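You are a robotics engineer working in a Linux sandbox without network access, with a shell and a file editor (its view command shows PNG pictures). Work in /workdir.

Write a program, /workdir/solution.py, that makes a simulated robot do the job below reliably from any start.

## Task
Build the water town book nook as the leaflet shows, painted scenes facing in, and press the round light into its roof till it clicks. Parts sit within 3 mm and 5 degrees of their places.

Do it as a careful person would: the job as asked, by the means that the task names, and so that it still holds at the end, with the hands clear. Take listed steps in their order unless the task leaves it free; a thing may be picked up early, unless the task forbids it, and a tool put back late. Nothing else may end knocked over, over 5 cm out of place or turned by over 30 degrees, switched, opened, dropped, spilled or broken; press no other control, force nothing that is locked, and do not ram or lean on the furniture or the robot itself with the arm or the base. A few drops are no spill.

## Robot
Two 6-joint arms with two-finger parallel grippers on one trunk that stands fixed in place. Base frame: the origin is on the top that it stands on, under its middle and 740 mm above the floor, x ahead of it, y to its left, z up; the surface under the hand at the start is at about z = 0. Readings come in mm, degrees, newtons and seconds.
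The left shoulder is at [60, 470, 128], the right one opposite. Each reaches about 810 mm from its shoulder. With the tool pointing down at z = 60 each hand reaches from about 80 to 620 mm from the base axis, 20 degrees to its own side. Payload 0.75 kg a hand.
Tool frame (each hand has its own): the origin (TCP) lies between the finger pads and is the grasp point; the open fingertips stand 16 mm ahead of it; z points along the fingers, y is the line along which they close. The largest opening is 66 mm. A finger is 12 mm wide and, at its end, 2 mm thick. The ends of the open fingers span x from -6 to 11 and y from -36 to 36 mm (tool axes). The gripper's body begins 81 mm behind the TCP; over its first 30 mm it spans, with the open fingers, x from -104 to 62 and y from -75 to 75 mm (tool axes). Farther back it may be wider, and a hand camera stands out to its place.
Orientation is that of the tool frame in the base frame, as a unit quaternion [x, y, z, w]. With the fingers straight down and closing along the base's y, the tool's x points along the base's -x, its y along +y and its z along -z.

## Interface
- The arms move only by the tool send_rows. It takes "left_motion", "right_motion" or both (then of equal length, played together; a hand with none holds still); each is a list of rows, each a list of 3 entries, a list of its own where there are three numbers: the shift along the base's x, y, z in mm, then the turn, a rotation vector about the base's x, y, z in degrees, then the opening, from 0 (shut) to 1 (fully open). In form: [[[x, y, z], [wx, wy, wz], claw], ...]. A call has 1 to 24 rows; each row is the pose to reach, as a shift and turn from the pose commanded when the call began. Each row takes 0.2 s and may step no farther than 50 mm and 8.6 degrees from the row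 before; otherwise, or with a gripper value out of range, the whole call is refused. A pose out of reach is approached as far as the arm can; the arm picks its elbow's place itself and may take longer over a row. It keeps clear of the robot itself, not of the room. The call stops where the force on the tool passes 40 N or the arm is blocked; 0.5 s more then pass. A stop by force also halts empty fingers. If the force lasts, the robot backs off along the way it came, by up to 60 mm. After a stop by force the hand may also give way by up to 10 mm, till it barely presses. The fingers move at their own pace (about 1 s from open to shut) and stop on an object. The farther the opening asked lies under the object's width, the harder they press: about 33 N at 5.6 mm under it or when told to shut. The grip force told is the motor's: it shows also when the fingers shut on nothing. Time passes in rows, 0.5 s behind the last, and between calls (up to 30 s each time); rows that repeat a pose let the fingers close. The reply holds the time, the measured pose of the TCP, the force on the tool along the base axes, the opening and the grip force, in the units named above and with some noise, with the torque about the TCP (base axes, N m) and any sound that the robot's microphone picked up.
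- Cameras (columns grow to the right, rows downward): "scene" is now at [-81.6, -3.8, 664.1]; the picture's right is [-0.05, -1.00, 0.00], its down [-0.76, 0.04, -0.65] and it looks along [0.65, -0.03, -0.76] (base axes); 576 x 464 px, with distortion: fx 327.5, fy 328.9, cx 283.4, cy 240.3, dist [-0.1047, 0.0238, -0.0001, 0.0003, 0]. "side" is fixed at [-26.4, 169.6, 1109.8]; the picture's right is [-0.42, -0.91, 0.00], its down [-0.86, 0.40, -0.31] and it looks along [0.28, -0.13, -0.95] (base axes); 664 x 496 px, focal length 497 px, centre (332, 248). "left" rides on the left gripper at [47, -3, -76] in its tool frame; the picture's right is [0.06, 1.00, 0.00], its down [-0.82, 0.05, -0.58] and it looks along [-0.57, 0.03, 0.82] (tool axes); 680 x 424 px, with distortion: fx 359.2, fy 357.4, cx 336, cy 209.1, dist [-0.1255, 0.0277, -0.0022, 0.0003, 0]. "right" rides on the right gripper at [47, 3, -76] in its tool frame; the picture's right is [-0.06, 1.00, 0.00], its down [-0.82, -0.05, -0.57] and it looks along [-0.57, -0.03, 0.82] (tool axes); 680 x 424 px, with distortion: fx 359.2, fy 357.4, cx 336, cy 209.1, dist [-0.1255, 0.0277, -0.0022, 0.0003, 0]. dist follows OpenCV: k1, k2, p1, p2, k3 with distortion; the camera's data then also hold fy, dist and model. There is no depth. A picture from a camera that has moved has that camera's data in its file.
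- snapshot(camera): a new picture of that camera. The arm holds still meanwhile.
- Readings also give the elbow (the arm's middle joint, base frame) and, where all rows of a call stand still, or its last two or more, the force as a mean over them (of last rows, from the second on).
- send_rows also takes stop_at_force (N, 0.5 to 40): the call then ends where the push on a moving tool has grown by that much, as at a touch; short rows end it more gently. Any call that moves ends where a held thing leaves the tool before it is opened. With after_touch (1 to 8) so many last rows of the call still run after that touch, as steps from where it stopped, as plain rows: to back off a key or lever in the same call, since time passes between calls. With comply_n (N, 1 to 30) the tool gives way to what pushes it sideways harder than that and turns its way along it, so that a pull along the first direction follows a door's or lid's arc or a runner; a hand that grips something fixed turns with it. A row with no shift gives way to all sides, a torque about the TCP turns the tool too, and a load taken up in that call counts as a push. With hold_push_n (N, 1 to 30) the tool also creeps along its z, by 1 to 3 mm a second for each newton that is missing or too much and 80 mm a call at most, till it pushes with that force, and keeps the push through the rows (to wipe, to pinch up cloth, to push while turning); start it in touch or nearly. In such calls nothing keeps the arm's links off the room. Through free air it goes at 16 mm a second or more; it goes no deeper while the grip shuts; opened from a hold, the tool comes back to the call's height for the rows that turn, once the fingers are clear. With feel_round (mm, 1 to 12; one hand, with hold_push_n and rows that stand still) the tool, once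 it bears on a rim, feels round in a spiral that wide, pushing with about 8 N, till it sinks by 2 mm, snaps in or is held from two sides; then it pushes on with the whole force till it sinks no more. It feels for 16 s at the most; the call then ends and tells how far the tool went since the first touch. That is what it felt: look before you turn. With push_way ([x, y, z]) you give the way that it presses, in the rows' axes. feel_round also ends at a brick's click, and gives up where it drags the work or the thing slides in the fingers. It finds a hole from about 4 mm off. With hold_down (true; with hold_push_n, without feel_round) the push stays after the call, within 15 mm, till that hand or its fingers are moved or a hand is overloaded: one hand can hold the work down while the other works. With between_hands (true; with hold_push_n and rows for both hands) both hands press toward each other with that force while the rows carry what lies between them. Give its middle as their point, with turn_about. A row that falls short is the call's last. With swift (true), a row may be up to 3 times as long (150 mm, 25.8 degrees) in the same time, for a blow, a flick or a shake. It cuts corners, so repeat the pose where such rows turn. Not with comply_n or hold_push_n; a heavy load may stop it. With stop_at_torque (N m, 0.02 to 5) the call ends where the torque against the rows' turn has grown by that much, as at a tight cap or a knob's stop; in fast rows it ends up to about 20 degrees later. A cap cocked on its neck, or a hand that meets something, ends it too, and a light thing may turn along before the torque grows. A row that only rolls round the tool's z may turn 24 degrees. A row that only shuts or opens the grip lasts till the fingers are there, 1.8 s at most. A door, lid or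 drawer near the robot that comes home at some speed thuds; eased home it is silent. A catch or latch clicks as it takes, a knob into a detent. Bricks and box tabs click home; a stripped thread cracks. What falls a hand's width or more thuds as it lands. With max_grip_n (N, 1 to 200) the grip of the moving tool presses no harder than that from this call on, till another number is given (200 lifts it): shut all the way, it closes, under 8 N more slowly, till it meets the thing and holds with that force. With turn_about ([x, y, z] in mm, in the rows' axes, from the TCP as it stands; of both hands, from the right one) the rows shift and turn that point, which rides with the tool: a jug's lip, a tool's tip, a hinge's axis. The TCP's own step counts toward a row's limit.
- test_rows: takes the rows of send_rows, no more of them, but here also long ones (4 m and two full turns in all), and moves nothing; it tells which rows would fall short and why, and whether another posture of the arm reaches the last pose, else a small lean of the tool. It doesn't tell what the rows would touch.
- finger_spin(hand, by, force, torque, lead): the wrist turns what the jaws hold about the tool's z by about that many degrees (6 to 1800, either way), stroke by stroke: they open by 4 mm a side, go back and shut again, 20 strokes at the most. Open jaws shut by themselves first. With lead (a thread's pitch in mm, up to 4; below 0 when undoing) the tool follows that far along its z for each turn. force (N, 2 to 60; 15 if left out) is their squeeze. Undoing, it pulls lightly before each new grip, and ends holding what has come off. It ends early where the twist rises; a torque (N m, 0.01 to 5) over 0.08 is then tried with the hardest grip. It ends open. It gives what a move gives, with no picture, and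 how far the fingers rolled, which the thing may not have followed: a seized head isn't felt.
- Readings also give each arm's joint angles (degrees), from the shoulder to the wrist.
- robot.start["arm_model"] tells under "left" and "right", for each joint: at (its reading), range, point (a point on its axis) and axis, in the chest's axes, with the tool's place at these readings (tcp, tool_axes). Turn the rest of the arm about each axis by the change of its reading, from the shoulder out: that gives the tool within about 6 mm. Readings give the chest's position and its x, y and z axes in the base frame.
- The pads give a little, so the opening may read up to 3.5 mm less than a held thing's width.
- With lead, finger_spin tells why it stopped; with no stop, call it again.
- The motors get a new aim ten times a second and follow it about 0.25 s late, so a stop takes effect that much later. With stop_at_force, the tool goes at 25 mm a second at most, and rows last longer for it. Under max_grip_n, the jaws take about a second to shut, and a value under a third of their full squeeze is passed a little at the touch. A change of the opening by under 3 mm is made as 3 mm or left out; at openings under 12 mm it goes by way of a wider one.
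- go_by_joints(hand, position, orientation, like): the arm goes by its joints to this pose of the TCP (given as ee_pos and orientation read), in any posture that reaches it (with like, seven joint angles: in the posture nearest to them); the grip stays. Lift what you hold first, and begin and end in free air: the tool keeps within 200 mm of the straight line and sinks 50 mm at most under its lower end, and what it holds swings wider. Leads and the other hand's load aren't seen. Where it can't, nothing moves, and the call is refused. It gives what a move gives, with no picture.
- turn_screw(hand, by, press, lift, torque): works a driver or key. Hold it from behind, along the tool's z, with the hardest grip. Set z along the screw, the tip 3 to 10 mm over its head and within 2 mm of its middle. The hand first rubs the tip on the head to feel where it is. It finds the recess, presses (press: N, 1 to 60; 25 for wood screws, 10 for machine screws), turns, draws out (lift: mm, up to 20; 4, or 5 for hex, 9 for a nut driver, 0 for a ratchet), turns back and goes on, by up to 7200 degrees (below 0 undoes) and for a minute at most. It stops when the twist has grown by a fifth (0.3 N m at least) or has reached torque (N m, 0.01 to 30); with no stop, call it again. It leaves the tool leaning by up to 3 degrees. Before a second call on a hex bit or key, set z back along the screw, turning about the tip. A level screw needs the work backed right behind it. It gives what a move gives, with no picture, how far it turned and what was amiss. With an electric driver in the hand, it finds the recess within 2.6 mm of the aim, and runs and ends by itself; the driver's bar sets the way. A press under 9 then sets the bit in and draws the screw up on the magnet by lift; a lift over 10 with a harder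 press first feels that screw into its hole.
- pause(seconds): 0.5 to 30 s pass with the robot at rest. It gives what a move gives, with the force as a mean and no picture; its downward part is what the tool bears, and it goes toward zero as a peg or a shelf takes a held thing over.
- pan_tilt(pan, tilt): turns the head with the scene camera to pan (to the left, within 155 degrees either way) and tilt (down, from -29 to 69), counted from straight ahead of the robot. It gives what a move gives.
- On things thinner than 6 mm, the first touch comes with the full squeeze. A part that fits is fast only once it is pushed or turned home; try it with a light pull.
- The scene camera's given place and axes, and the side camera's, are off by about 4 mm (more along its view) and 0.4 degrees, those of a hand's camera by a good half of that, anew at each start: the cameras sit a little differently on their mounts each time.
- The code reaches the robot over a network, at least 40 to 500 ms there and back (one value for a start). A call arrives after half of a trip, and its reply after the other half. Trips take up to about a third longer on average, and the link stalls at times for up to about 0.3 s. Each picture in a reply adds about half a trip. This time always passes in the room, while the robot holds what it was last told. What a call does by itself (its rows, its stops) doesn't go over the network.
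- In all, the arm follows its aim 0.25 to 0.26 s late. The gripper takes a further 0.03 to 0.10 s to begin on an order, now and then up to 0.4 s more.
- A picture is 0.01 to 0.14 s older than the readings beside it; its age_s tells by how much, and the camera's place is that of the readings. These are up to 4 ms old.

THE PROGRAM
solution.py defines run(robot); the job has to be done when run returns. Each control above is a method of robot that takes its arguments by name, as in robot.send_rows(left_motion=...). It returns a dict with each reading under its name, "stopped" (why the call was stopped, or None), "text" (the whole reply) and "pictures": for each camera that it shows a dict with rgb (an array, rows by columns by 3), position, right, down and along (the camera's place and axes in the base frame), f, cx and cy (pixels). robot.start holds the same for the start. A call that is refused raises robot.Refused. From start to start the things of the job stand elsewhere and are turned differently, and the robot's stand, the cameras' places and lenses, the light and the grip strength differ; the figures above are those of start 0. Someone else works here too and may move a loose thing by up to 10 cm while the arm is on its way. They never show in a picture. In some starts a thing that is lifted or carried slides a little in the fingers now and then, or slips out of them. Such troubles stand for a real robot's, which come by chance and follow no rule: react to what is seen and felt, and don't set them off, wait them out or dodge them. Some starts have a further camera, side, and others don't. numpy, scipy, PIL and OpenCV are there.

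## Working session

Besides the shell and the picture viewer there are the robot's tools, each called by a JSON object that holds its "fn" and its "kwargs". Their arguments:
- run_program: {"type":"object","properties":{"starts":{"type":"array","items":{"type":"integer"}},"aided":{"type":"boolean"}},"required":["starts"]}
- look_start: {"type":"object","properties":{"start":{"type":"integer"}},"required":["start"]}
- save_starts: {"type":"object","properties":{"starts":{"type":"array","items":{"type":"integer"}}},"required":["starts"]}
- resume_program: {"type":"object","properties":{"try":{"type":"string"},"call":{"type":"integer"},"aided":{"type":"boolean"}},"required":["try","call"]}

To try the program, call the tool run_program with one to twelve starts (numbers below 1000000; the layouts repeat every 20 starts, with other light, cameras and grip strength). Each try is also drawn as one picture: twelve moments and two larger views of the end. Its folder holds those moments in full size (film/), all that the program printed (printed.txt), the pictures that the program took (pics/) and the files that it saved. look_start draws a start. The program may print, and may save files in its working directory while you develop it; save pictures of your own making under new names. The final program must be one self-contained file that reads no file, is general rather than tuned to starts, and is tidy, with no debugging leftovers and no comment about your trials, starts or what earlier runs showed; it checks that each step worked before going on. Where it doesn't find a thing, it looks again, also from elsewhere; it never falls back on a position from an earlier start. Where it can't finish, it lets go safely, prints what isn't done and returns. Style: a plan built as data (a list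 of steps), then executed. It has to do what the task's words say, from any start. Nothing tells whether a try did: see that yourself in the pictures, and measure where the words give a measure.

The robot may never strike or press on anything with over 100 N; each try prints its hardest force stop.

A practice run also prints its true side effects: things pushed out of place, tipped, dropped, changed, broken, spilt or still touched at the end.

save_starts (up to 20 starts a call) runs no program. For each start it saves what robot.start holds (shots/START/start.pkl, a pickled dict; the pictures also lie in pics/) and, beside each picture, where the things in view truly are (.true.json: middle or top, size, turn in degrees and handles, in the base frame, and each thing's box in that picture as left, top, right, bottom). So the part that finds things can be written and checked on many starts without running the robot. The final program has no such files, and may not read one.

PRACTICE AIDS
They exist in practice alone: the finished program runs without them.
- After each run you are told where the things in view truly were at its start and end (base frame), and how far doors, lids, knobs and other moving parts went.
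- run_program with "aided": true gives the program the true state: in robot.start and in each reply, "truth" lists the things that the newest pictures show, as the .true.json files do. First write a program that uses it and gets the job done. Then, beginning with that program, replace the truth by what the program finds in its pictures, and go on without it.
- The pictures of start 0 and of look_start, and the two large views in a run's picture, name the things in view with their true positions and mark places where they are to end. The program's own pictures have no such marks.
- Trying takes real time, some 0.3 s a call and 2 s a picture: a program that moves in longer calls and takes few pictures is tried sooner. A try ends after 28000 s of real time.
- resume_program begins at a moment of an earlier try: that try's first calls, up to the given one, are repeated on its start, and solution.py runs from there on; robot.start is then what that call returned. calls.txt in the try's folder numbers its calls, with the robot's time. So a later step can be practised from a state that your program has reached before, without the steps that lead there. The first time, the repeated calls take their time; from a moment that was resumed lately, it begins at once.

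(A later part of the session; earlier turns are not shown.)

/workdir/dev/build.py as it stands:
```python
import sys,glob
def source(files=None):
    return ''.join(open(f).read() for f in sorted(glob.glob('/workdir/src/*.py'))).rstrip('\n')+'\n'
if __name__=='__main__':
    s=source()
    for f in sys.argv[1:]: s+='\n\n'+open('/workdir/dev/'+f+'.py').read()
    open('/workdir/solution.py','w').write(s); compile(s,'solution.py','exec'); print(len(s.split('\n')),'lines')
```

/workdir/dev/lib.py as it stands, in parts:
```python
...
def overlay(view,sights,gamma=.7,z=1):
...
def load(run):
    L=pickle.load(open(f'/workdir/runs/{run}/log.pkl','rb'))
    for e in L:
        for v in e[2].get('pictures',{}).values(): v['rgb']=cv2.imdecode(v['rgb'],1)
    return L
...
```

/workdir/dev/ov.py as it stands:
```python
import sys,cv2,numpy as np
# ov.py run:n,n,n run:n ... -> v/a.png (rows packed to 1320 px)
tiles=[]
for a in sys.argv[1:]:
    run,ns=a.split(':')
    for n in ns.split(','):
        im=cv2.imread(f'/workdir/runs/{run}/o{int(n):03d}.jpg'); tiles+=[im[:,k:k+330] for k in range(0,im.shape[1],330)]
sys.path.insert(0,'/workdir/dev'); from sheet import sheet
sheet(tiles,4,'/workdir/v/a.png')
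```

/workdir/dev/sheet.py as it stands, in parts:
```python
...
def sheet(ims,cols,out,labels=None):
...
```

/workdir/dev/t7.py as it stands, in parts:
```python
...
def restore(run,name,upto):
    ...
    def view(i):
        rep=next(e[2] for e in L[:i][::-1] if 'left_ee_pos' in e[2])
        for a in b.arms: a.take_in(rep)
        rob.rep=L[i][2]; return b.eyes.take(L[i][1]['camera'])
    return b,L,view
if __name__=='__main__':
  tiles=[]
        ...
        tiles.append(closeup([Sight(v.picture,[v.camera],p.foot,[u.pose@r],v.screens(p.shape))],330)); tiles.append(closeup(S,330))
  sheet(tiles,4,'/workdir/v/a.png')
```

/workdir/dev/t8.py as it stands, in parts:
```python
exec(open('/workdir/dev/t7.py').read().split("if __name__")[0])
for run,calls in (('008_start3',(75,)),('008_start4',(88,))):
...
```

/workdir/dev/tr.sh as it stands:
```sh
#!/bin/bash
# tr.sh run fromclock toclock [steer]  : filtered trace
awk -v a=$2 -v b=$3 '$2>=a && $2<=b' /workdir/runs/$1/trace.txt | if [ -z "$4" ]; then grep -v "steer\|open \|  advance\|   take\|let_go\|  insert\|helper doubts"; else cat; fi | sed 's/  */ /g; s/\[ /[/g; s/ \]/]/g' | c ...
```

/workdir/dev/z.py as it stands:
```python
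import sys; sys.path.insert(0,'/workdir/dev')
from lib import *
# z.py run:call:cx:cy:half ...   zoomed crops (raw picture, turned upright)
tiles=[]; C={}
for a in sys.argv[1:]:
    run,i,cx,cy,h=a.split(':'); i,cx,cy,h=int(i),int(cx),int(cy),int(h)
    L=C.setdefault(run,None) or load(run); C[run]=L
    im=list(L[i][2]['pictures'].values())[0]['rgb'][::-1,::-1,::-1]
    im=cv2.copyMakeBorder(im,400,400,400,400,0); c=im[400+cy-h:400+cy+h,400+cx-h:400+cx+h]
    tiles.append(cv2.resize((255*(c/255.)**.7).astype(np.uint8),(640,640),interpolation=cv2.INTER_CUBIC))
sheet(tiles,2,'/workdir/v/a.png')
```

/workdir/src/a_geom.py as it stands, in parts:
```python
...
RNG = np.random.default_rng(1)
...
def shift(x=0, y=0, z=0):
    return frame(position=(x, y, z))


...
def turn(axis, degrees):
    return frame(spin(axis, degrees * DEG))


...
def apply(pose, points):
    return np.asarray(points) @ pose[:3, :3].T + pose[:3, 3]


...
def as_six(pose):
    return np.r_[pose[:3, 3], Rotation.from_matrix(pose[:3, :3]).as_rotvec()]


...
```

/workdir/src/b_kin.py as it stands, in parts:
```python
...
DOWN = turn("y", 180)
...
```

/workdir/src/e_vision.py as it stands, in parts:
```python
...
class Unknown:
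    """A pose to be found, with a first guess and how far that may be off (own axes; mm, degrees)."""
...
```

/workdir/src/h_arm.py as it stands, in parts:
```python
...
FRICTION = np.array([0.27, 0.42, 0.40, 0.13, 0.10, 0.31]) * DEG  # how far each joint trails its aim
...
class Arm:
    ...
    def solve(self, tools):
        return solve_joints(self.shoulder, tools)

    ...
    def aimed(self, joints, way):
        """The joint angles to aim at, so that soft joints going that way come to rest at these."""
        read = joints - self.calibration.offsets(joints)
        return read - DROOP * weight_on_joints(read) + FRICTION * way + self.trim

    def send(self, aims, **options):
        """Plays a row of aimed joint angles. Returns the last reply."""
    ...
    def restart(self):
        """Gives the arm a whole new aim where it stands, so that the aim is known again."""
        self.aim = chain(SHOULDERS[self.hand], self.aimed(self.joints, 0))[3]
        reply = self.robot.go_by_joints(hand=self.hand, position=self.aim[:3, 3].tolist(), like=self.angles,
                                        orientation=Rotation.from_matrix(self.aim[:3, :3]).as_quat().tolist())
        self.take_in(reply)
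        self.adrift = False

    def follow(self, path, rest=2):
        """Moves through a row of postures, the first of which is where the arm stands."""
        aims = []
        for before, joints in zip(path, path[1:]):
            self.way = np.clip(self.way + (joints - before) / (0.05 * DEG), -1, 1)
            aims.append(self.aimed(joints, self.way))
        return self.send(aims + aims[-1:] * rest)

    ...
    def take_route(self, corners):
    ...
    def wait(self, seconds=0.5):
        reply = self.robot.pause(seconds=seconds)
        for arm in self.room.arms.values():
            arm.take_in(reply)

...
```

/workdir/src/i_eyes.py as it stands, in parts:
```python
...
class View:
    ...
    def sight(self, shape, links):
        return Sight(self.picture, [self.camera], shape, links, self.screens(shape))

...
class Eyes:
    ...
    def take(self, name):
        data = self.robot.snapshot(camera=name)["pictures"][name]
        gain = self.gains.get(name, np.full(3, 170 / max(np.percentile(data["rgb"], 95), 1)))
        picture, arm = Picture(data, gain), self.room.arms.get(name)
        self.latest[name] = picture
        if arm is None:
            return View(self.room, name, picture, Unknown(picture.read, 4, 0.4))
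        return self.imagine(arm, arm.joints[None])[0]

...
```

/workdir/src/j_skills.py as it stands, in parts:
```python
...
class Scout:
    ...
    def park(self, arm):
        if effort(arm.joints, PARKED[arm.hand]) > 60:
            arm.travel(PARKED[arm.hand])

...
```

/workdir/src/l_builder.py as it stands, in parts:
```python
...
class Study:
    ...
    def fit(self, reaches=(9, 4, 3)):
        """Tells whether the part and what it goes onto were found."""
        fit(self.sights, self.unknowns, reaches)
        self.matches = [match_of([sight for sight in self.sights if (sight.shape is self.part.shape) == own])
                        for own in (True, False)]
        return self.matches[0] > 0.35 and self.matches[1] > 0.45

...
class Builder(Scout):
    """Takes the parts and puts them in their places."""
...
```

View /workdir/runs/009_start1/film.png

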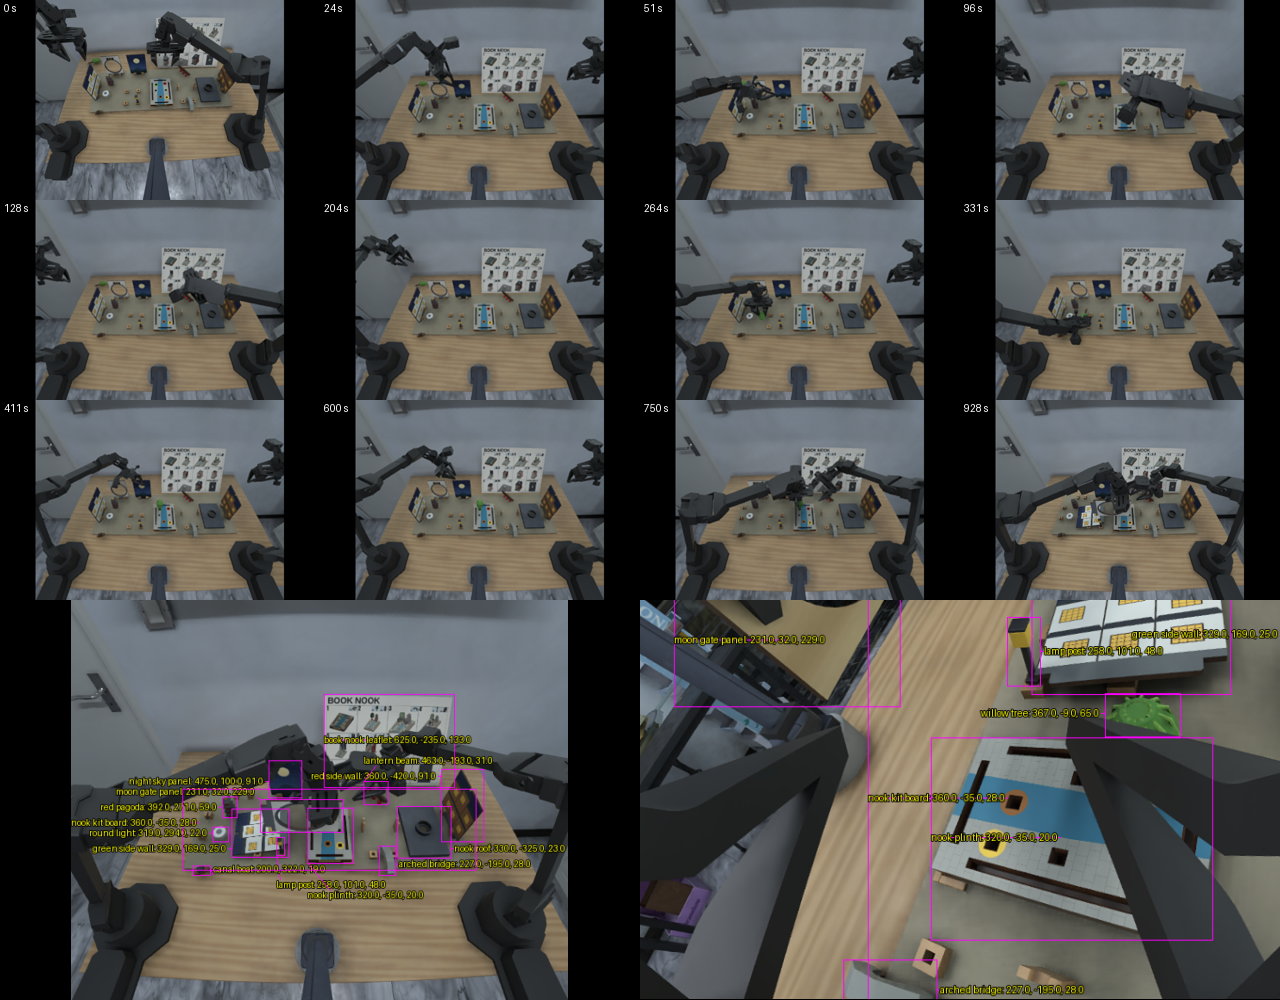

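```bash
cd /workdir; export OMP_NUM_THREADS=1 OPENBLAS_NUM_THREADS=1; cat > dev/hist.py <<'E'
import sys,pickle
# hist.py run [name-substring]: changes of the true poses over a run
L=pickle.load(open(f'/workdir/runs/{sys.argv[1]}/log.pkl','rb')); last={}; clock=0
for i,(n,kw,rep,_) in enumerate(L):
    clock=rep.get('clock',clock)
    for t in rep.get('truth',[]):
        if len(sys.argv)>2 and not any(a in t['name'] for a in sys.argv[2:]): continue
        v=[*t['centre'],t['yaw'],t['tilt']]
        if t['name'] in last and max(abs(a-b) for a,b in zip(v,last[t['name']]))>2: print(i,round(clock),t['name'],[int(a) for a in v])
        if t['name'] not in last or max(abs(a-b) for a,b in zip(v,last[t['name']]))>2: last[t['name']]=v
E
python dev/hist.py 009_start1 green; dev/tr.sh 009_start1 735 790 s | cut -c1-130 | head -32;  dev/tr.sh 009_start1 857 1000 | head -8
cat > dev/t9.py <<'E'
exec(open('/workdir/dev/t7.py').read().split("if __name__")[0])
tiles=[]
for a in sys.argv[1:]:
    run,name,i=a.split(':'); b,L,view=restore(run,name,0); p=b.room.parts[name.replace('_',' ')]; i=int(i)
    while L[i][0]!='snapshot': i-=1
    v=view(i); im0=overlay(v,[v.sight(p.shape,[p.pose])]); p0=p.pose
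    middle=apply(p.pose,p.shape.middle); u=Unknown(shift(*middle),(5,5,2.5),5); S=[v.sight(p.shape,[u,shift(*-middle)@p.pose])]; fit(S,[u],(24,12,5,3))
    print(a,round(S[0].match,2),round(S[0].length),as_six(shift(*-middle)@u.pose)*[1,1,1,57,57,57])
    tiles+=[cv2.resize(x[::-1,::-1],None,fx=.85,fy=.85,interpolation=cv2.INTER_AREA) for x in (overlay(v,S),)]
sheet(tiles,2,'/workdir/v/a.png')
E
grep -h "TROUBLE in locate" runs/009_start19/trace.txt runs/009_start4/trace.txt runs/009_start3/trace.txt | cut -c1-60
```

```text
249 702 green side wall [349, 352, 122, -90, 0]
250 707 green side wall [312, 26, 127, -90, 1]
255 716 green side wall [312, 21, 125, -90, 1]
256 717 green side wall [311, 24, 119, -90, 1]
258 720 green side wall [318, 18, 119, -90, 0]
259 721 green side wall [319, 15, 118, -90, 0]
261 724 green side wall [319, 19, 116, -90, 0]
266 728 green side wall [322, 13, 116, -90, 0]
267 729 green side wall [320, 16, 116, -90, 0]
268 731 green side wall [321, 15, 111, -89, 1]
271 735 green side wall [320, 19, 122, -90, 0]
272 736 green side wall [319, 15, 122, -90, 1]
273 737 green side wall [318, 18, 122, -90, 0]
274 739 green side wall [319, 16, 117, -90, 1]
284 749 green side wall [318, 13, 116, -90, 0]
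285 750 green side wall [320, 15, 110, -89, 1]
286 752 green side wall [320, 14, 107, -90, 1]
287 753 green side wall [319, 15, 99, -90, 1]
348 884 green side wall [271, 24, 127, -87, 30]
351 892 green side wall [268, 23, 128, -86, 33]
355 896 green side wall [289, 57, 113, -90, 33]
356 898 green side wall [329, 169, 25, 90, 95]
 273 736.0 steer l [-0.8 -1.4 -2.5] [0.1 -0.6 -0.3] -> [-1.2 2.1 -3.1] [0.2 0.1 0.2] F [3.6 -5.7 2.8] 
 274 737.2 steer l [-1.2 2.1 -3.1] [0.2 0.1 0.2] -> [0.4 -1.3 -2.5] [-0.3 -0.1 -0.4] F [-0.6 1.1 0.5] 
 275 738.6 steer l [2.1 -3.1 -4.5] [-0.3 -0.1 -0.4] -> [0.2 -1.4 0.3] [-0.4 0.1 -0.2] F [-2.7 6.6 -0.4] 
 276 739.9 steer l [0.2 -1.4 0.3] [-0.4 0.1 -0.2] -> [0.9 -1.4 1.3] [-0.5 -0. -0.2] F [-3.8 11. -3.5] 
 277 741.1 steer l [0.9 -1.4 1.3] [-0.5 -0. -0.2] -> [0.9 -1.1 1.3] [-0.5 -0. -0.2] F [-4.3 8.2 -3.9] 
 278 742.3 steer l [0.9 -1.1 1.3] [-0.5 -0. -0.2] -> [-0.3 1.5 1.4] [-0.1 0.2 -0.1] F [-3.5 9.5 -3.6] 
 281 743.5 study o20 [0.57 0.68] tip off [0.2 -1.4 17.] [0.1 -0.4 -0.] slip [-0.7 -0.2 -0.7] [0.1 -0.3 -0.1] ERR [0.6 0.5 -0.] -0 
 282 745.2 steer l [-0.7 1.9 -1.] [-0.1 0.4 0.] -> [-0.6 -0.5 -1.1] [-0.5 0.4 0.1] F [-3.9 11.9 -5.1] 
 283 746.5 steer l [-0.6 -0.5 -1.1] [-0.5 0.4 0.1] -> [-0. -0.8 -0.7] [-0.6 0.3 -0.1] F [-3.7 9.4 -3.4] 
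 284 747.7 steer l [-0. -0.8 -0.7] [-0.6 0.3 -0.1] -> [1.8 1.4 -0.5] [-0.3 -0. -0.] F [-3.9 9.1 -2.5] 
 285 749.0 steer l [1.8 1.4 -0.5] [-0.3 -0. -0.] -> [1.1 2.8 -0.4] [-0. 0.1 0.] F [-1.6 3.5 -0.3] 
 286 750.4 steer l [1.5 2.4 -7.4] [-0. 0.1 0.] -> [-0.8 -0.6 -2.1] [-0.9 0.3 -0.4] F [-2.1 7.8 -1.3] 
 287 751.6 steer l [-0.8 -0.6 -2.1] [-0.9 0.3 -0.4] -> [0.4 -1. 1.] [-1.4 0. -0.3] F [-5.5 10.5 -4.9] 
 288 753.0 steer l [0.4 -1. -8.] [-1.4 0. -0.3] -> [-0.4 0.9 -0.1] [-0.2 0.5 0.4] F [5.9 -11.7 4.7] 
 289 754.3 steer l [-0.4 0.9 -0.1] [-0.2 0.5 0.4] -> [-0.6 0.4 -0.1] [-0.2 0.7 -0.] F [6.2 -11.1 5.8] 
 290 756.3 bear 8 moved [0.9 1.3 -0.1] [-0.5 1.1 0.3] [-0.2 -0.1 -0.2] F [0.2 -1. 10.3] w 4.6 
 291 758.4 bear 16 moved [0.3 2.4 -0.1] [0. 1.8 0.1] [-0.2 -0.1 -0.1] F [-0.1 3.4 16.8] w 4.6 
 292 760.4 bear 24 moved [-3.8 4.4 -12.8] [5.5 0.9 11.7] [-1.2 0.9 0.2] F [4. -8.8 18.8] w 4.8 
 293 762.4 bear 0 moved [0. -2.1 -0.] [0. -1.2 -0.1] [0.4 -0. 0.1] F [0.4 1.9 -2.5] w 4.6 
 293 762.4 let_go
 294 763.8 open l 15 -> 14.7
 298 767.6 study o21 [0.3 0.65] tip off [-0.3 2.7 -17.2] [-0. 0.1 0.] slip [-3. -1.7 -4.1] [0.1 1.4 -0.4] ERR [0.9 2.7 -17.2] 0 ca
 298 767.6 CHECK green wall False [2.7 0.3 -17.2] [0.1 0. 0.]
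 298 767.6 advance
 298 767.6 take
 300 777.8 move red wall right cost 2.3 lean 10 final
 302 779.9 TROUBLE in locate the red wall is not where it was
 302 779.9 recover
 302 779.9 advance
 302 779.9 find_again
 335 857.1 TROUBLE in locate the red wall is not where it was
 335 857.1 recover
 335 857.1 FAILED red wall
 336 859.4 move gate left cost 2.7 lean 20 final
 338 864.3 locate o22 None 0.85 [0.5 -3.5 -0.8] [-0. 0.1 -0.1]
 341 867.2 locate o23 None 0.79 [-0.1 -0.5 0.2] [-0.4 -0. -0.1]
 354 892.1 study o24 [0.09 0.72] tip off [-7. -17. 71.1] [-6.2 -2.6 0.8] slip [1. -0.4 0.8] [-1.3 -1.5 -0.7] ERR [4.2 -73.1 -69.4] -36 cam [0.4, 0.4]
 354 892.1 TROUBLE in insert the cameras do not make out the held gate
  66  207.9 TROUBLE in locate the tree is not where it was
  83  259.8 TROUBLE in locate the tree is not where it was
 100  311.2 TROUBLE in locate the tree is not where it was
 117  364.4 TROUBLE in locate the tree is not where it was
 410  888.9 TROUBLE in locate the red wall is not where it w
 421  917.8 TROUBLE in locate the red wall is not where it w
 349  720.0 TROUBLE in locate the green wall is not where it
 359  744.8 TROUBLE in locate the green wall is not where it
 370  774.2 TROUBLE in locate the green wall is not where it
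 426  881.4 TROUBLE in locate the red wall is not where it w
 436  908.4 TROUBLE in locate the red wall is not where it w
  95  300.8 TROUBLE in locate the tree is not where it was
 113  356.5 TROUBLE in locate the tree is not where it was
 129  412.6 TROUBLE in locate the tree is not where it was
 322  793.9 TROUBLE in locate the sky is not where it was
 333  826.5 TROUBLE in locate the sky is not where it was
 438 1027.8 TROUBLE in locate the red wall is not where it w
 449 1057.5 TROUBLE in locate the red wall is not where it w
```

```bash
cd /workdir; export OMP_NUM_THREADS=1 OPENBLAS_NUM_THREADS=1; python dev/t9.py 009_start19:tree:65 009_start19:red_wall:409 009_start4:green_wall:348 009_start3:sky:321 009_start3:tree:94 009_start4:red_wall:425
```

```text
009_start19:tree:65 0.33 432 [-0.17 -0.8   0.3  -0.68 -1.17 -0.61]
009_start19:red_wall:409 0.45 780 [-3.48 -1.6   0.63 -0.77  1.    0.08]
009_start4:green_wall:348 0.4 866 [ 0.4   0.66  0.74 -0.27  0.28  0.01]
009_start3:sky:321 0.44 550 [ 2.87  0.7   0.09  0.26  2.09 -0.04]
009_start3:tree:94 0.02 355 [ 0.67 -0.3   0.35  2.15  1.53 -1.16]
009_start4:red_wall:425 0.4 961 [-0.24 -0.17  0.48  0.02  0.27 -0.06]
```

View /workdir/v/a.png

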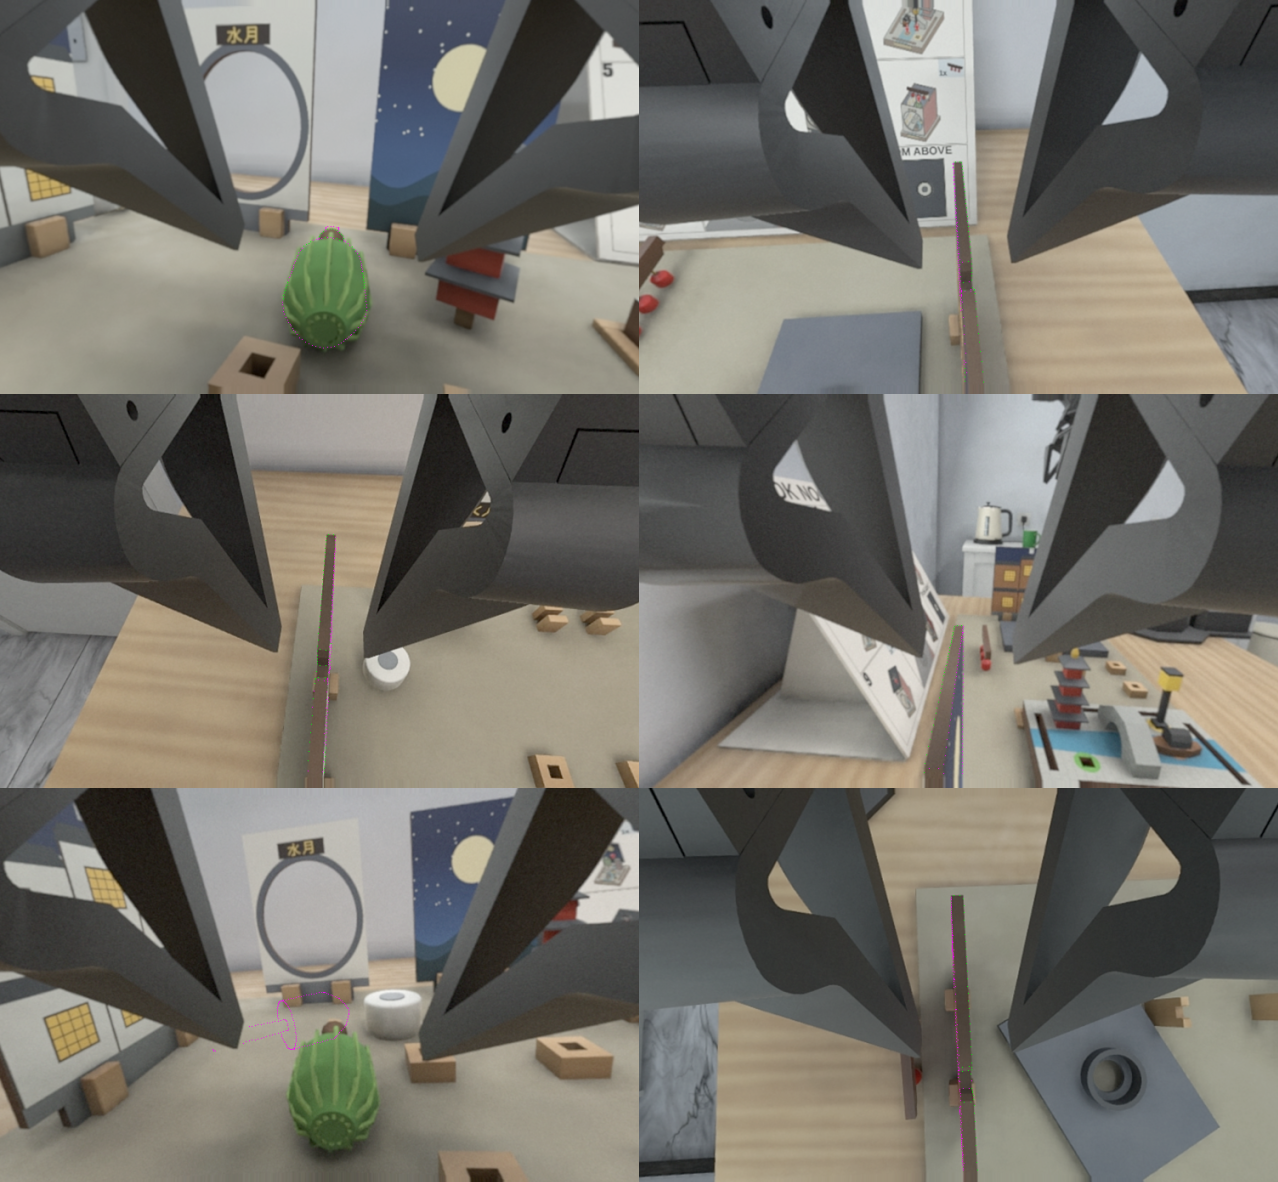

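```bash
cd /workdir; python dev/ov.py 009_start19:47,49,67,72,80 009_start4:$(grep "study" runs/009_start4/trace.txt | awk '{print substr($4,2)}' | tail -12 | head -3 | tr '\n' ',' | sed 's/,$//'); dev/tr.sh 009_start19 1299 1341 s | cut -c1-125;  dev/tr.sh 009_start4 1080 1372 | cut -c1-150 | tail -22
```

```text
 649 1299.1 study o67 [0.83 0.72] tip off [0.2 -0.8 12.4] [0.1 -0.3 0.3] slip [-0.8 -1. 0.6] [0.1 -0.2 -0.1] ERR [-0.7 -0.8 -
 650 1300.9 steer r [-0.2 0.8 -2.4] [-0.1 0.3 -0.3] -> [1. -0.3 -1.7] [-0.4 0. 0.1] F [3.1 6.3 0.1] 
 651 1302.2 steer r [1. -0.3 -1.7] [-0.4 0. 0.1] -> [-0.3 0.4 -0.5] [-0.3 0.4 -0.2] F [4.7 9.2 3.] 
 652 1303.4 steer r [-0.3 0.4 -0.5] [-0.3 0.4 -0.2] -> [-0.4 0.6 1.2] [-0.3 0.5 0.1] F [6.7 10.4 4.2] 
 653 1304.7 steer r [-0.4 0.6 1.2] [-0.3 0.5 0.1] -> [0.5 0.5 1.1] [-0.3 0.3 -0.3] F [2.6 3.8 0.1] 
 654 1305.9 steer r [0.5 0.5 -5.9] [-0.3 0.3 -0.3] -> [-0.1 -1.3 -6.4] [-1. 0.6 -0.1] F [4.9 7.9 5.9] 
 655 1307.3 steer r [-0.1 -1.3 -6.4] [-1. 0.6 -0.1] -> [0.2 1.2 -4.7] [-0.4 0.9 -0.1] F [-1.5 -1.3 4.3] 
 656 1308.6 steer r [0.2 1.2 6.3] [-0.4 0.9 -0.1] -> [1. 0.8 6.3] [0.7 -0.3 0.5] F [-5.6 -10.5 -4.1] 
 657 1309.8 steer r [1. 0.8 6.3] [0.7 -0.3 0.5] -> [0.2 -0.8 0.9] [0.6 -0.1 0.2] F [-6.4 -9.3 -4.8] 
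 658 1311.1 steer r [0.2 -0.8 -1.1] [0.6 -0.1 0.2] -> [-0.8 -1. 4.4] [0.3 0.3 -0.3] F [6. 11.4 2.7] 
 659 1312.3 steer r [-0.8 -1. 4.4] [0.3 0.3 -0.3] -> [1. 1.6 2.8] [0.7 -0.1 0.2] F [4.5 6.9 0.7] 
 660 1313.5 steer r [1. 1.6 2.8] [0.7 -0.1 0.2] -> [1. -0. 1.2] [0.1 0. 0.1] F [0.9 1.9 -3.2] 
 661 1314.8 steer r [1. -0. 1.2] [0.1 0. 0.1] -> [-1.7 -1. -1.5] [-0.4 0.7 -0.2] F [4.4 8.3 0.7] 
 664 1315.9 study o68 [0.83 0.73] tip off [1. -0.9 13.7] [-0.8 -0.2 0.3] slip [-0.3 -1.1 0.4] [-0.5 -0.9 -0.2] ERR [-0.9 -0.6
 665 1317.7 steer r [-1. 0.9 -3.7] [0.8 0.2 -0.3] -> [-0.9 -2. -1.9] [-0.3 0.3 0.3] F [6. 10.5 3.7] 
 666 1319.0 steer r [-0.9 -2. -1.9] [-0.3 0.3 0.3] -> [-0.1 -0.6 -1.2] [-0.2 0.3 0.1] F [5.3 9. 1.6] 
 667 1320.2 steer r [-0.1 -0.6 -1.2] [-0.2 0.3 0.1] -> [0.2 -0. -0.] [0.1 0.2 0.] F [4.8 9.9 3.1] 
 668 1321.5 steer r [0.2 -0. -7.] [0.1 0.2 0.] -> [0.3 0.5 -6.2] [-0.6 0.7 -0.1] F [4.4 8.7 7.4] 
 669 1322.7 steer r [0.3 0.5 -6.2] [-0.6 0.7 -0.1] -> [0.5 0.8 -4.3] [-0.3 0.4 -0.1] F [-3.6 -5.6 3.9] 
 670 1324.0 steer r [0.5 0.8 6.7] [-0.3 0.4 -0.1] -> [1.5 0.3 6.3] [0.8 -0.6 0.1] F [-5.6 -10.5 -5.] 
 671 1325.4 steer r [1.5 0.3 6.3] [0.8 -0.6 0.1] -> [-1.4 0.4 4.1] [0.8 0.1 0.3] F [-1.6 -2.7 -3.5] 
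 672 1326.6 steer r [-1.4 0.4 4.1] [0.8 0.1 0.3] -> [0.3 -2. 1.2] [-0.2 -0.1 -0.1] F [1.4 2.3 -2.9] 
 673 1327.9 steer r [0.3 -2. 1.2] [-0.2 -0.1 -0.1] -> [-0.3 -0. -0.6] [0.1 0.2 -0.1] F [2.3 3.9 -1.8] 
 674 1329.1 steer r [-0.3 -0. -2.6] [0.1 0.2 -0.1] -> [-0.1 0.6 0.7] [0.3 0.1 0.2] F [5.9 11.3 3.3] 
 677 1330.3 study o69 [0.84 0.7] tip off [-0.3 -2. 11.5] [-1.6 -0.1 -0.1] slip [-0.4 -1.6 0.4] [-1. -0.8 -0.3] ERR [-0.7 -0.7
 678 1332.1 steer r [0.3 2. -1.5] [1.6 0.1 0.1] -> [-0.5 0.2 -0.5] [0.2 0.7 0.2] F [6.2 10.7 2.] 
 679 1333.3 steer r [-0.5 0.2 -0.5] [0.2 0.7 0.2] -> [1.6 0. 0.4] [0.1 0.2 0.2] F [2.7 5.4 -0.7] 
 680 1334.6 steer r [1.6 0. 0.4] [0.1 0.2 0.2] -> [-0.9 0.2 0.2] [-0. 1. -0.] F [6.3 10. 3.3] 
 681 1335.8 steer r [-0.9 0.2 0.2] [-0. 1. -0.] -> [0.8 0.1 0.7] [-0. 0.5 0.1] F [5.4 8.5 2.1] 
 682 1337.1 steer r [0.8 0.1 -6.3] [-0. 0.5 0.1] -> [0.3 -0.3 -5.3] [-0.4 0.8 0.2] F [3.9 8.4 5.1] 
 683 1338.3 steer r [0.3 -0.3 -5.3] [-0.4 0.8 0.2] -> [0.1 -0.7 -4.1] [-0.3 1. 0.1] F [1.1 5.5 9.3] 
 684 1339.7 steer r [0.1 -0.7 6.9] [-0.3 1. 0.1] -> [-1.1 2.8 3.7] [0.8 -0.5 0.1] F [-5.2 -10.1 -4.7] 
 610 1196.7 CHECK beam False [0.7 -5.6 -2.9] [0.4 0. -0.1]
 614 1212.6 move roof right cost 4.5 lean 30 final
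 617 1219.6 locate o59 None 0.95 [-0.2 -0.4 1.] [0.2 -0.2 0.1]
 620 1222.7 locate o60 None 0.95 [0.1 -0. 0.1] [-0. 0. 0.]
 635 1251.1 study o61 [0.85 0.43] tip off [-3.7 -0.1 22.5] [-0.3 0.5 -2.] slip [1. 2.8 1.] [0.5 0.2 2.1] ERR [-0.9 -0.3 0.6] -0 cam [0.7, 1.2]
 635 1251.1 TROUBLE in insert the cameras do not make out the held roof
 635 1251.1 recover
 642 1266.5 study o62 [0.82 0.43] tip off [-1.6 -0.4 20.7] [0.2 0.7 -2.2] slip [1. 2.8 1.] [0.5 0.2 2.1] ERR [-0.6 -0.7 0.5] -0 cam [1.2, 0.9]
 642 1266.5 TROUBLE in insert the cameras do not make out the held roof
 642 1266.5 recover
 649 1279.3 study o63 [0.84 0.54] tip off [-2.4 -0.6 16.4] [-0.7 0.9 -2.3] slip [1. 2.8 1.] [0.5 0.2 2.2] ERR [-0.6 -0.6 -0.2] -0 cam [0.7, 0.2]
 655 1285.0 study o64 [0.85 0.55] tip off [0.5 -0.4 12.1] [0.4 0. 0.2] slip [-0.3 0.6 0.5] [-0.1 0.1 -0.1] ERR [-0.8 -0.5 0.5] 0 cam [0.7, 0.2]
 666 1297.4 study o65 [0.84 0.57] tip off [-1. -0.5 12.5] [-1.4 1.3 -0.1] slip [-0.7 0.7 0.5] [0.2 1.6 -0.1] ERR [-0.5 -0.5 -0.] -0 cam [0.7, 0.2]
 677 1309.7 study o66 [0.84 0.57] tip off [-0.3 -0.7 13.3] [-1.1 0.7 0.2] slip [-0.8 0.5 0.2] [0.1 1.2 -0.2] ERR [-0. -0.5 -0.2] 0 cam [0.6, 0.3]
 685 1320.8 TROUBLE in insert the roof does not go in
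 685 1320.8 recover
 692 1330.4 study o67 [0.83 0.58] tip off [1.5 -1.8 17.5] [-1.8 0.9 -0.] slip [-0.5 0.6 0.4] [-0.1 1.6 0.] ERR [-0.4 -0.1 -0.] -0 cam [0.8, 0.4]
 697 1334.9 study o68 [0.83 0.58] tip off [0.2 -0.3 12.2] [0.2 0.2 0.3] slip [-0.5 0.6 0.3] [-0.1 0.2 -0.] ERR [-0.8 0.1 0.7] 0 cam [0.7, 0.5]
 707 1345.9 study o69 [0.83 0.65] tip off [-1.5 0.8 13.4] [-0.9 1.1 0.5] slip [-0.8 0.4 0.1] [-0. 1.3 -0.] ERR [-0.6 -0.6 -0.1] 0 cam [0.9, 0.4]
 718 1357.8 study o70 [0.83 0.59] tip off [-0.2 0. 14.5] [-0.7 0.7 -0.1] slip [-0.8 0.6 0.4] [0. 1.2 -0.] ERR [-0.3 -0.5 0.] -0 cam [1.0, 0.7]
 726 1368.8 TROUBLE in insert the roof does not go in
 726 1368.8 recover
```

View /workdir/v/a.png

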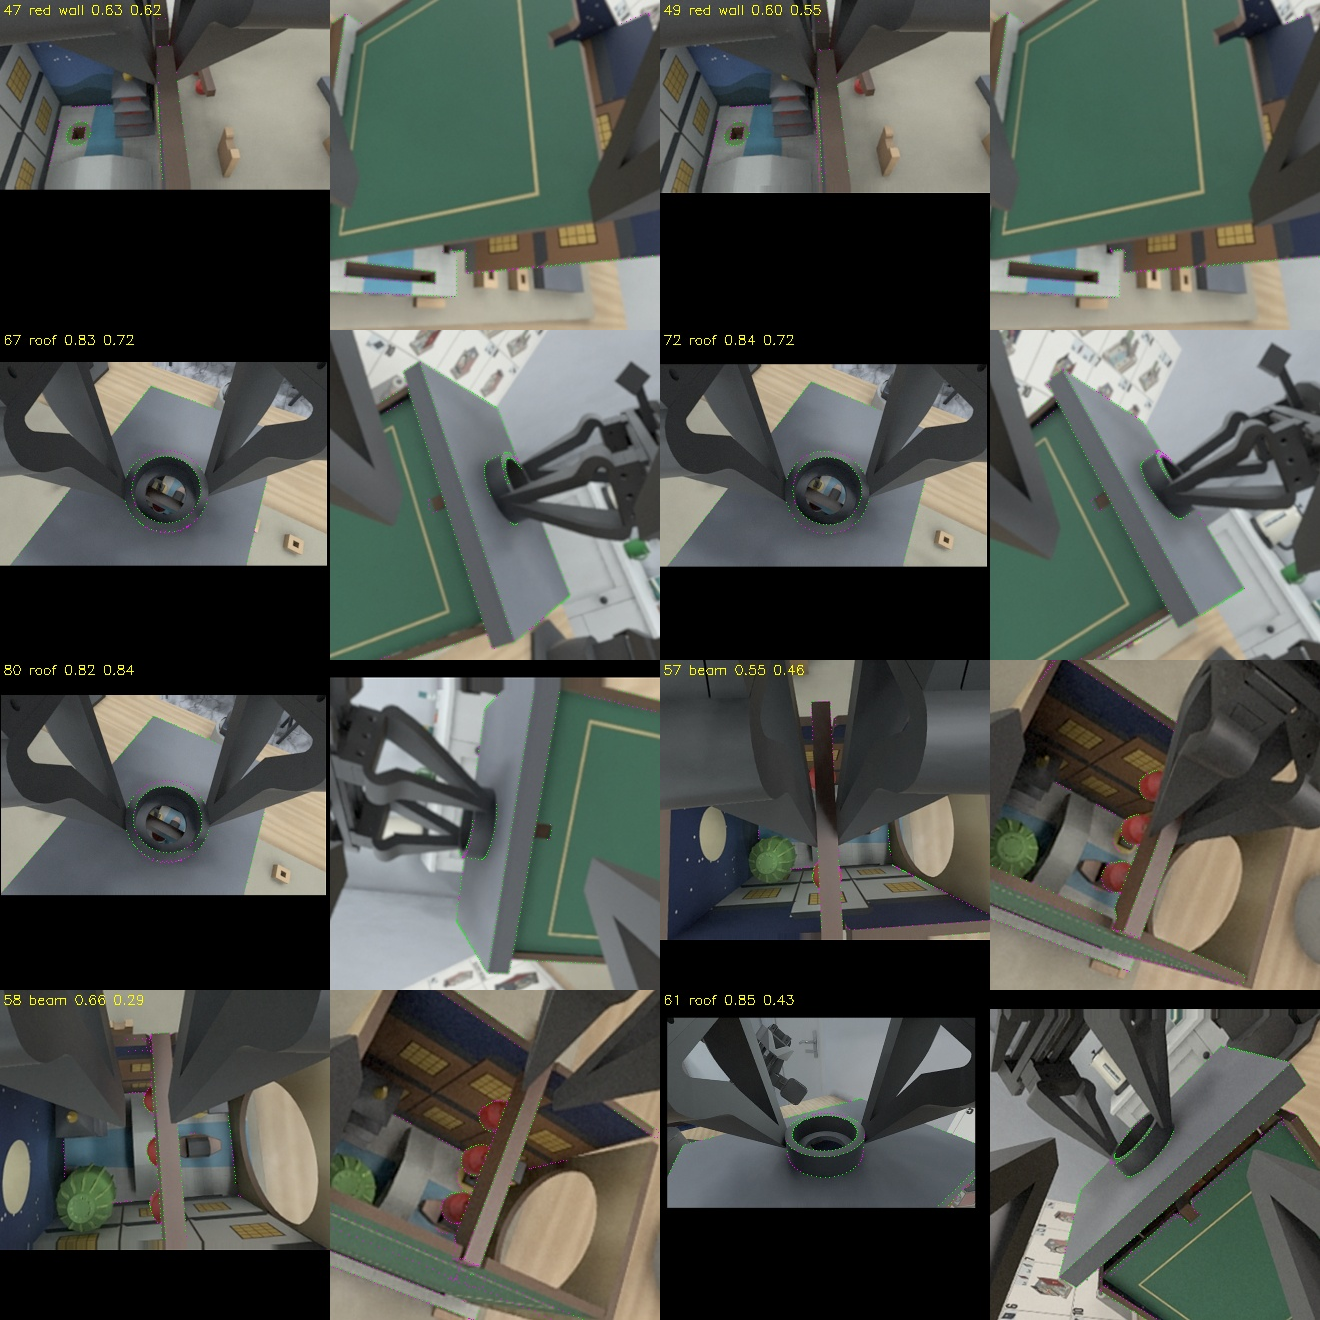

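```bash
cd /workdir
cat > dev/e3.py <<'E'
@recorded
def run(robot):
    b = Builder(robot); robot.note = b.room.arms
    for a in b.arms: a.restart()
    b.arms[1].follow(np.array([b.arms[1].joints, b.arms[1].joints])); b.room.parts = {}
    b.park(b.arms[1]); a = b.arms[0]; out = []
    def put(tag, aims):
        a.send(aims); out.append((tag, aims[-1], a.read.copy(), robot.clock, np.array(a.angles)))
    for tool in (shift(330, 30, 260) @ turn('z', -50) @ turn('y', -25) @ DOWN, shift(330, 250, 230) @ turn('z', 40) @ DOWN):
        q = a.solve(tool); a.take_route(np.array([a.joints, q])); c = a.aimed(q, 0)
        for s in np.r_[np.arange(1, 2.6, .25), np.arange(2.5, -2.6, -.25), np.arange(-2.5, 2.6, .25)]: put('sweep', [c + s * FRICTION] * 3)
        for k in range(8): a.wait(1.5); out.append(('creep', c + 2.5 * FRICTION, a.read.copy(), robot.clock, np.array(a.angles)))
        for hold, amps in ((2, (2, 1.7, 1.45, 1.25, 1.05, .85, .7, .55)), (1, 2.6 * .92 ** np.arange(20)), (3, (1.8, 1.5, 1.25, 1, .8, .6))):
            for k in range(10):
                d = c + RNG.uniform(-1, 1, 6) * FRICTION * 1.5
                put('dither%d' % hold, [d + s * (-1) ** i * FRICTION for i, s in enumerate(amps) for _ in range(hold)] + [d] * 2)
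            a.wait(5); out.append(('after%d' % hold, d, a.read.copy(), robot.clock, np.array(a.angles)))
    pickle.dump(out, open('out.pkl', 'wb'))
E
python dev/build.py rec e3
```

```text
2035 lines
```

{"fn": "run_program", "kwargs": {"starts": [1,19], "aided": true}}

```text
start 1: the program ran to its end; ended at 482 s after 186 calls; force stops 0; side effects: none; picture: runs/010_start1/film.png
truly, at the start (base frame, mm): red pagoda middle [392.0, 271.0, 59.0], turned -80.0 degrees; willow tree middle [613.0, 444.0, 18.0], turned 24.0 degrees; lamp post middle [255.0, 100.0, 48.0], turned -90.0 degrees; canal boat middle [200.0, 322.0, 19.0], turned -156.0 degrees; arched bridge middle [227.0, -195.0, 28.0], turned -174.0 degrees; night sky panel middle [475.0, 100.0, 91.0], turned -90.0 degrees; moon gate panel middle [475.0, 250.0, 91.0], turned -90.0 degrees; green side wall middle [350.0, 350.0, 91.0], turned -90.0 degrees; red side wall middle [360.0, -420.0, 91.0], turned 90.0 degrees; lantern beam middle [463.0, -193.0, 31.0], turned -145.0 degrees; nook roof middle [330.0, -325.0, 23.0], turned -90.0 degrees; round light middle [319.0, 294.0, 22.0], turned 174.0 degrees; nook plinth middle [320.0, -35.0, 20.0], turned -90.0 degrees; nook kit board middle [360.0, -35.0, 28.0], turned -90.0 degrees; book nook leaflet middle [625.0, -235.0, 133.0], turned -90.0 degrees
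truly, at the end (base frame, mm): red pagoda middle [392.0, 271.0, 59.0], turned -80.0 degrees; willow tree middle [613.0, 444.0, 18.0], turned 24.0 degrees; lamp post middle [255.0, 100.0, 48.0], turned -90.0 degrees; canal boat middle [200.0, 322.0, 19.0], turned -156.0 degrees; arched bridge middle [227.0, -195.0, 28.0], turned -174.0 degrees; night sky panel middle [475.0, 100.0, 91.0], turned -90.0 degrees; moon gate panel middle [475.0, 250.0, 91.0], turned -90.0 degrees; green side wall middle [350.0, 350.0, 91.0], turned -90.0 degrees; red side wall middle [360.0, -420.0, 91.0], turned 90.0 degrees; lantern beam middle [463.0, -193.0, 31.0], turned -145.0 degrees; nook roof middle [330.0, -325.0, 23.0], turned -90.0 degrees; round light middle [319.0, 294.0, 22.0], turned 174.0 degrees; nook plinth middle [320.0, -35.0, 20.0], turned -90.0 degrees; nook kit board middle [360.0, -35.0, 28.0], turned -90.0 degrees; book nook leaflet middle [625.0, -235.0, 133.0], turned -90.0 degrees
calls 187 clock 482.3 cpu 1

start 19: the program ran to its end; ended at 484 s after 186 calls; force stops 0; side effects: none; picture: runs/010_start19/film.png
truly, at the start (base frame, mm): red pagoda middle [399.0, 95.0, 59.0], turned 70.0 degrees; willow tree middle [399.0, 162.0, 27.0], turned -78.0 degrees; lamp post middle [255.0, 100.0, 48.0], turned -90.0 degrees; canal boat middle [227.0, 206.0, 28.0], turned -141.0 degrees; arched bridge middle [286.0, -151.0, 32.0], turned 75.0 degrees; night sky panel middle [475.0, 100.0, 91.0], turned -90.0 degrees; moon gate panel middle [475.0, 250.0, 91.0], turned -90.0 degrees; green side wall middle [350.0, 350.0, 91.0], turned -90.0 degrees; red side wall middle [360.0, -420.0, 91.0], turned 90.0 degrees; lantern beam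 middle [442.0, -131.0, 31.0], turned -177.0 degrees; nook roof middle [330.0, -325.0, 23.0], turned -90.0 degrees; round light middle [477.0, 393.0, 20.0], turned -151.0 degrees; nook plinth middle [320.0, -35.0, 20.0], turned -90.0 degrees; nook kit board middle [360.0, -35.0, 28.0], turned -90.0 degrees; book nook leaflet middle [625.0, -235.0, 133.0], turned -90.0 degrees
truly, at the end (base frame, mm): red pagoda middle [399.0, 95.0, 59.0], turned 70.0 degrees; willow tree middle [399.0, 162.0, 27.0], turned -78.0 degrees; lamp post middle [255.0, 100.0, 48.0], turned -90.0 degrees; canal boat middle [227.0, 206.0, 28.0], turned -141.0 degrees; arched bridge middle [286.0, -151.0, 32.0], turned 75.0 degrees; night sky panel middle [475.0, 100.0, 91.0], turned -90.0 degrees; moon gate panel middle [475.0, 250.0, 91.0], turned -90.0 degrees; green side wall middle [350.0, 350.0, 91.0], turned -90.0 degrees; red side wall middle [360.0, -420.0, 91.0], turned 90.0 degrees; lantern beam middle [442.0, -131.0, 31.0], turned -177.0 degrees; nook roof middle [330.0, -325.0, 23.0], turned -90.0 degrees; round light middle [477.0, 393.0, 20.0], turned -151.0 degrees; nook plinth middle [320.0, -35.0, 20.0], turned -90.0 degrees; nook kit board middle [360.0, -35.0, 28.0], turned -90.0 degrees; book nook leaflet middle [625.0, -235.0, 133.0], turned -90.0 degrees
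calls 187 clock 484.3 cpu 1
```

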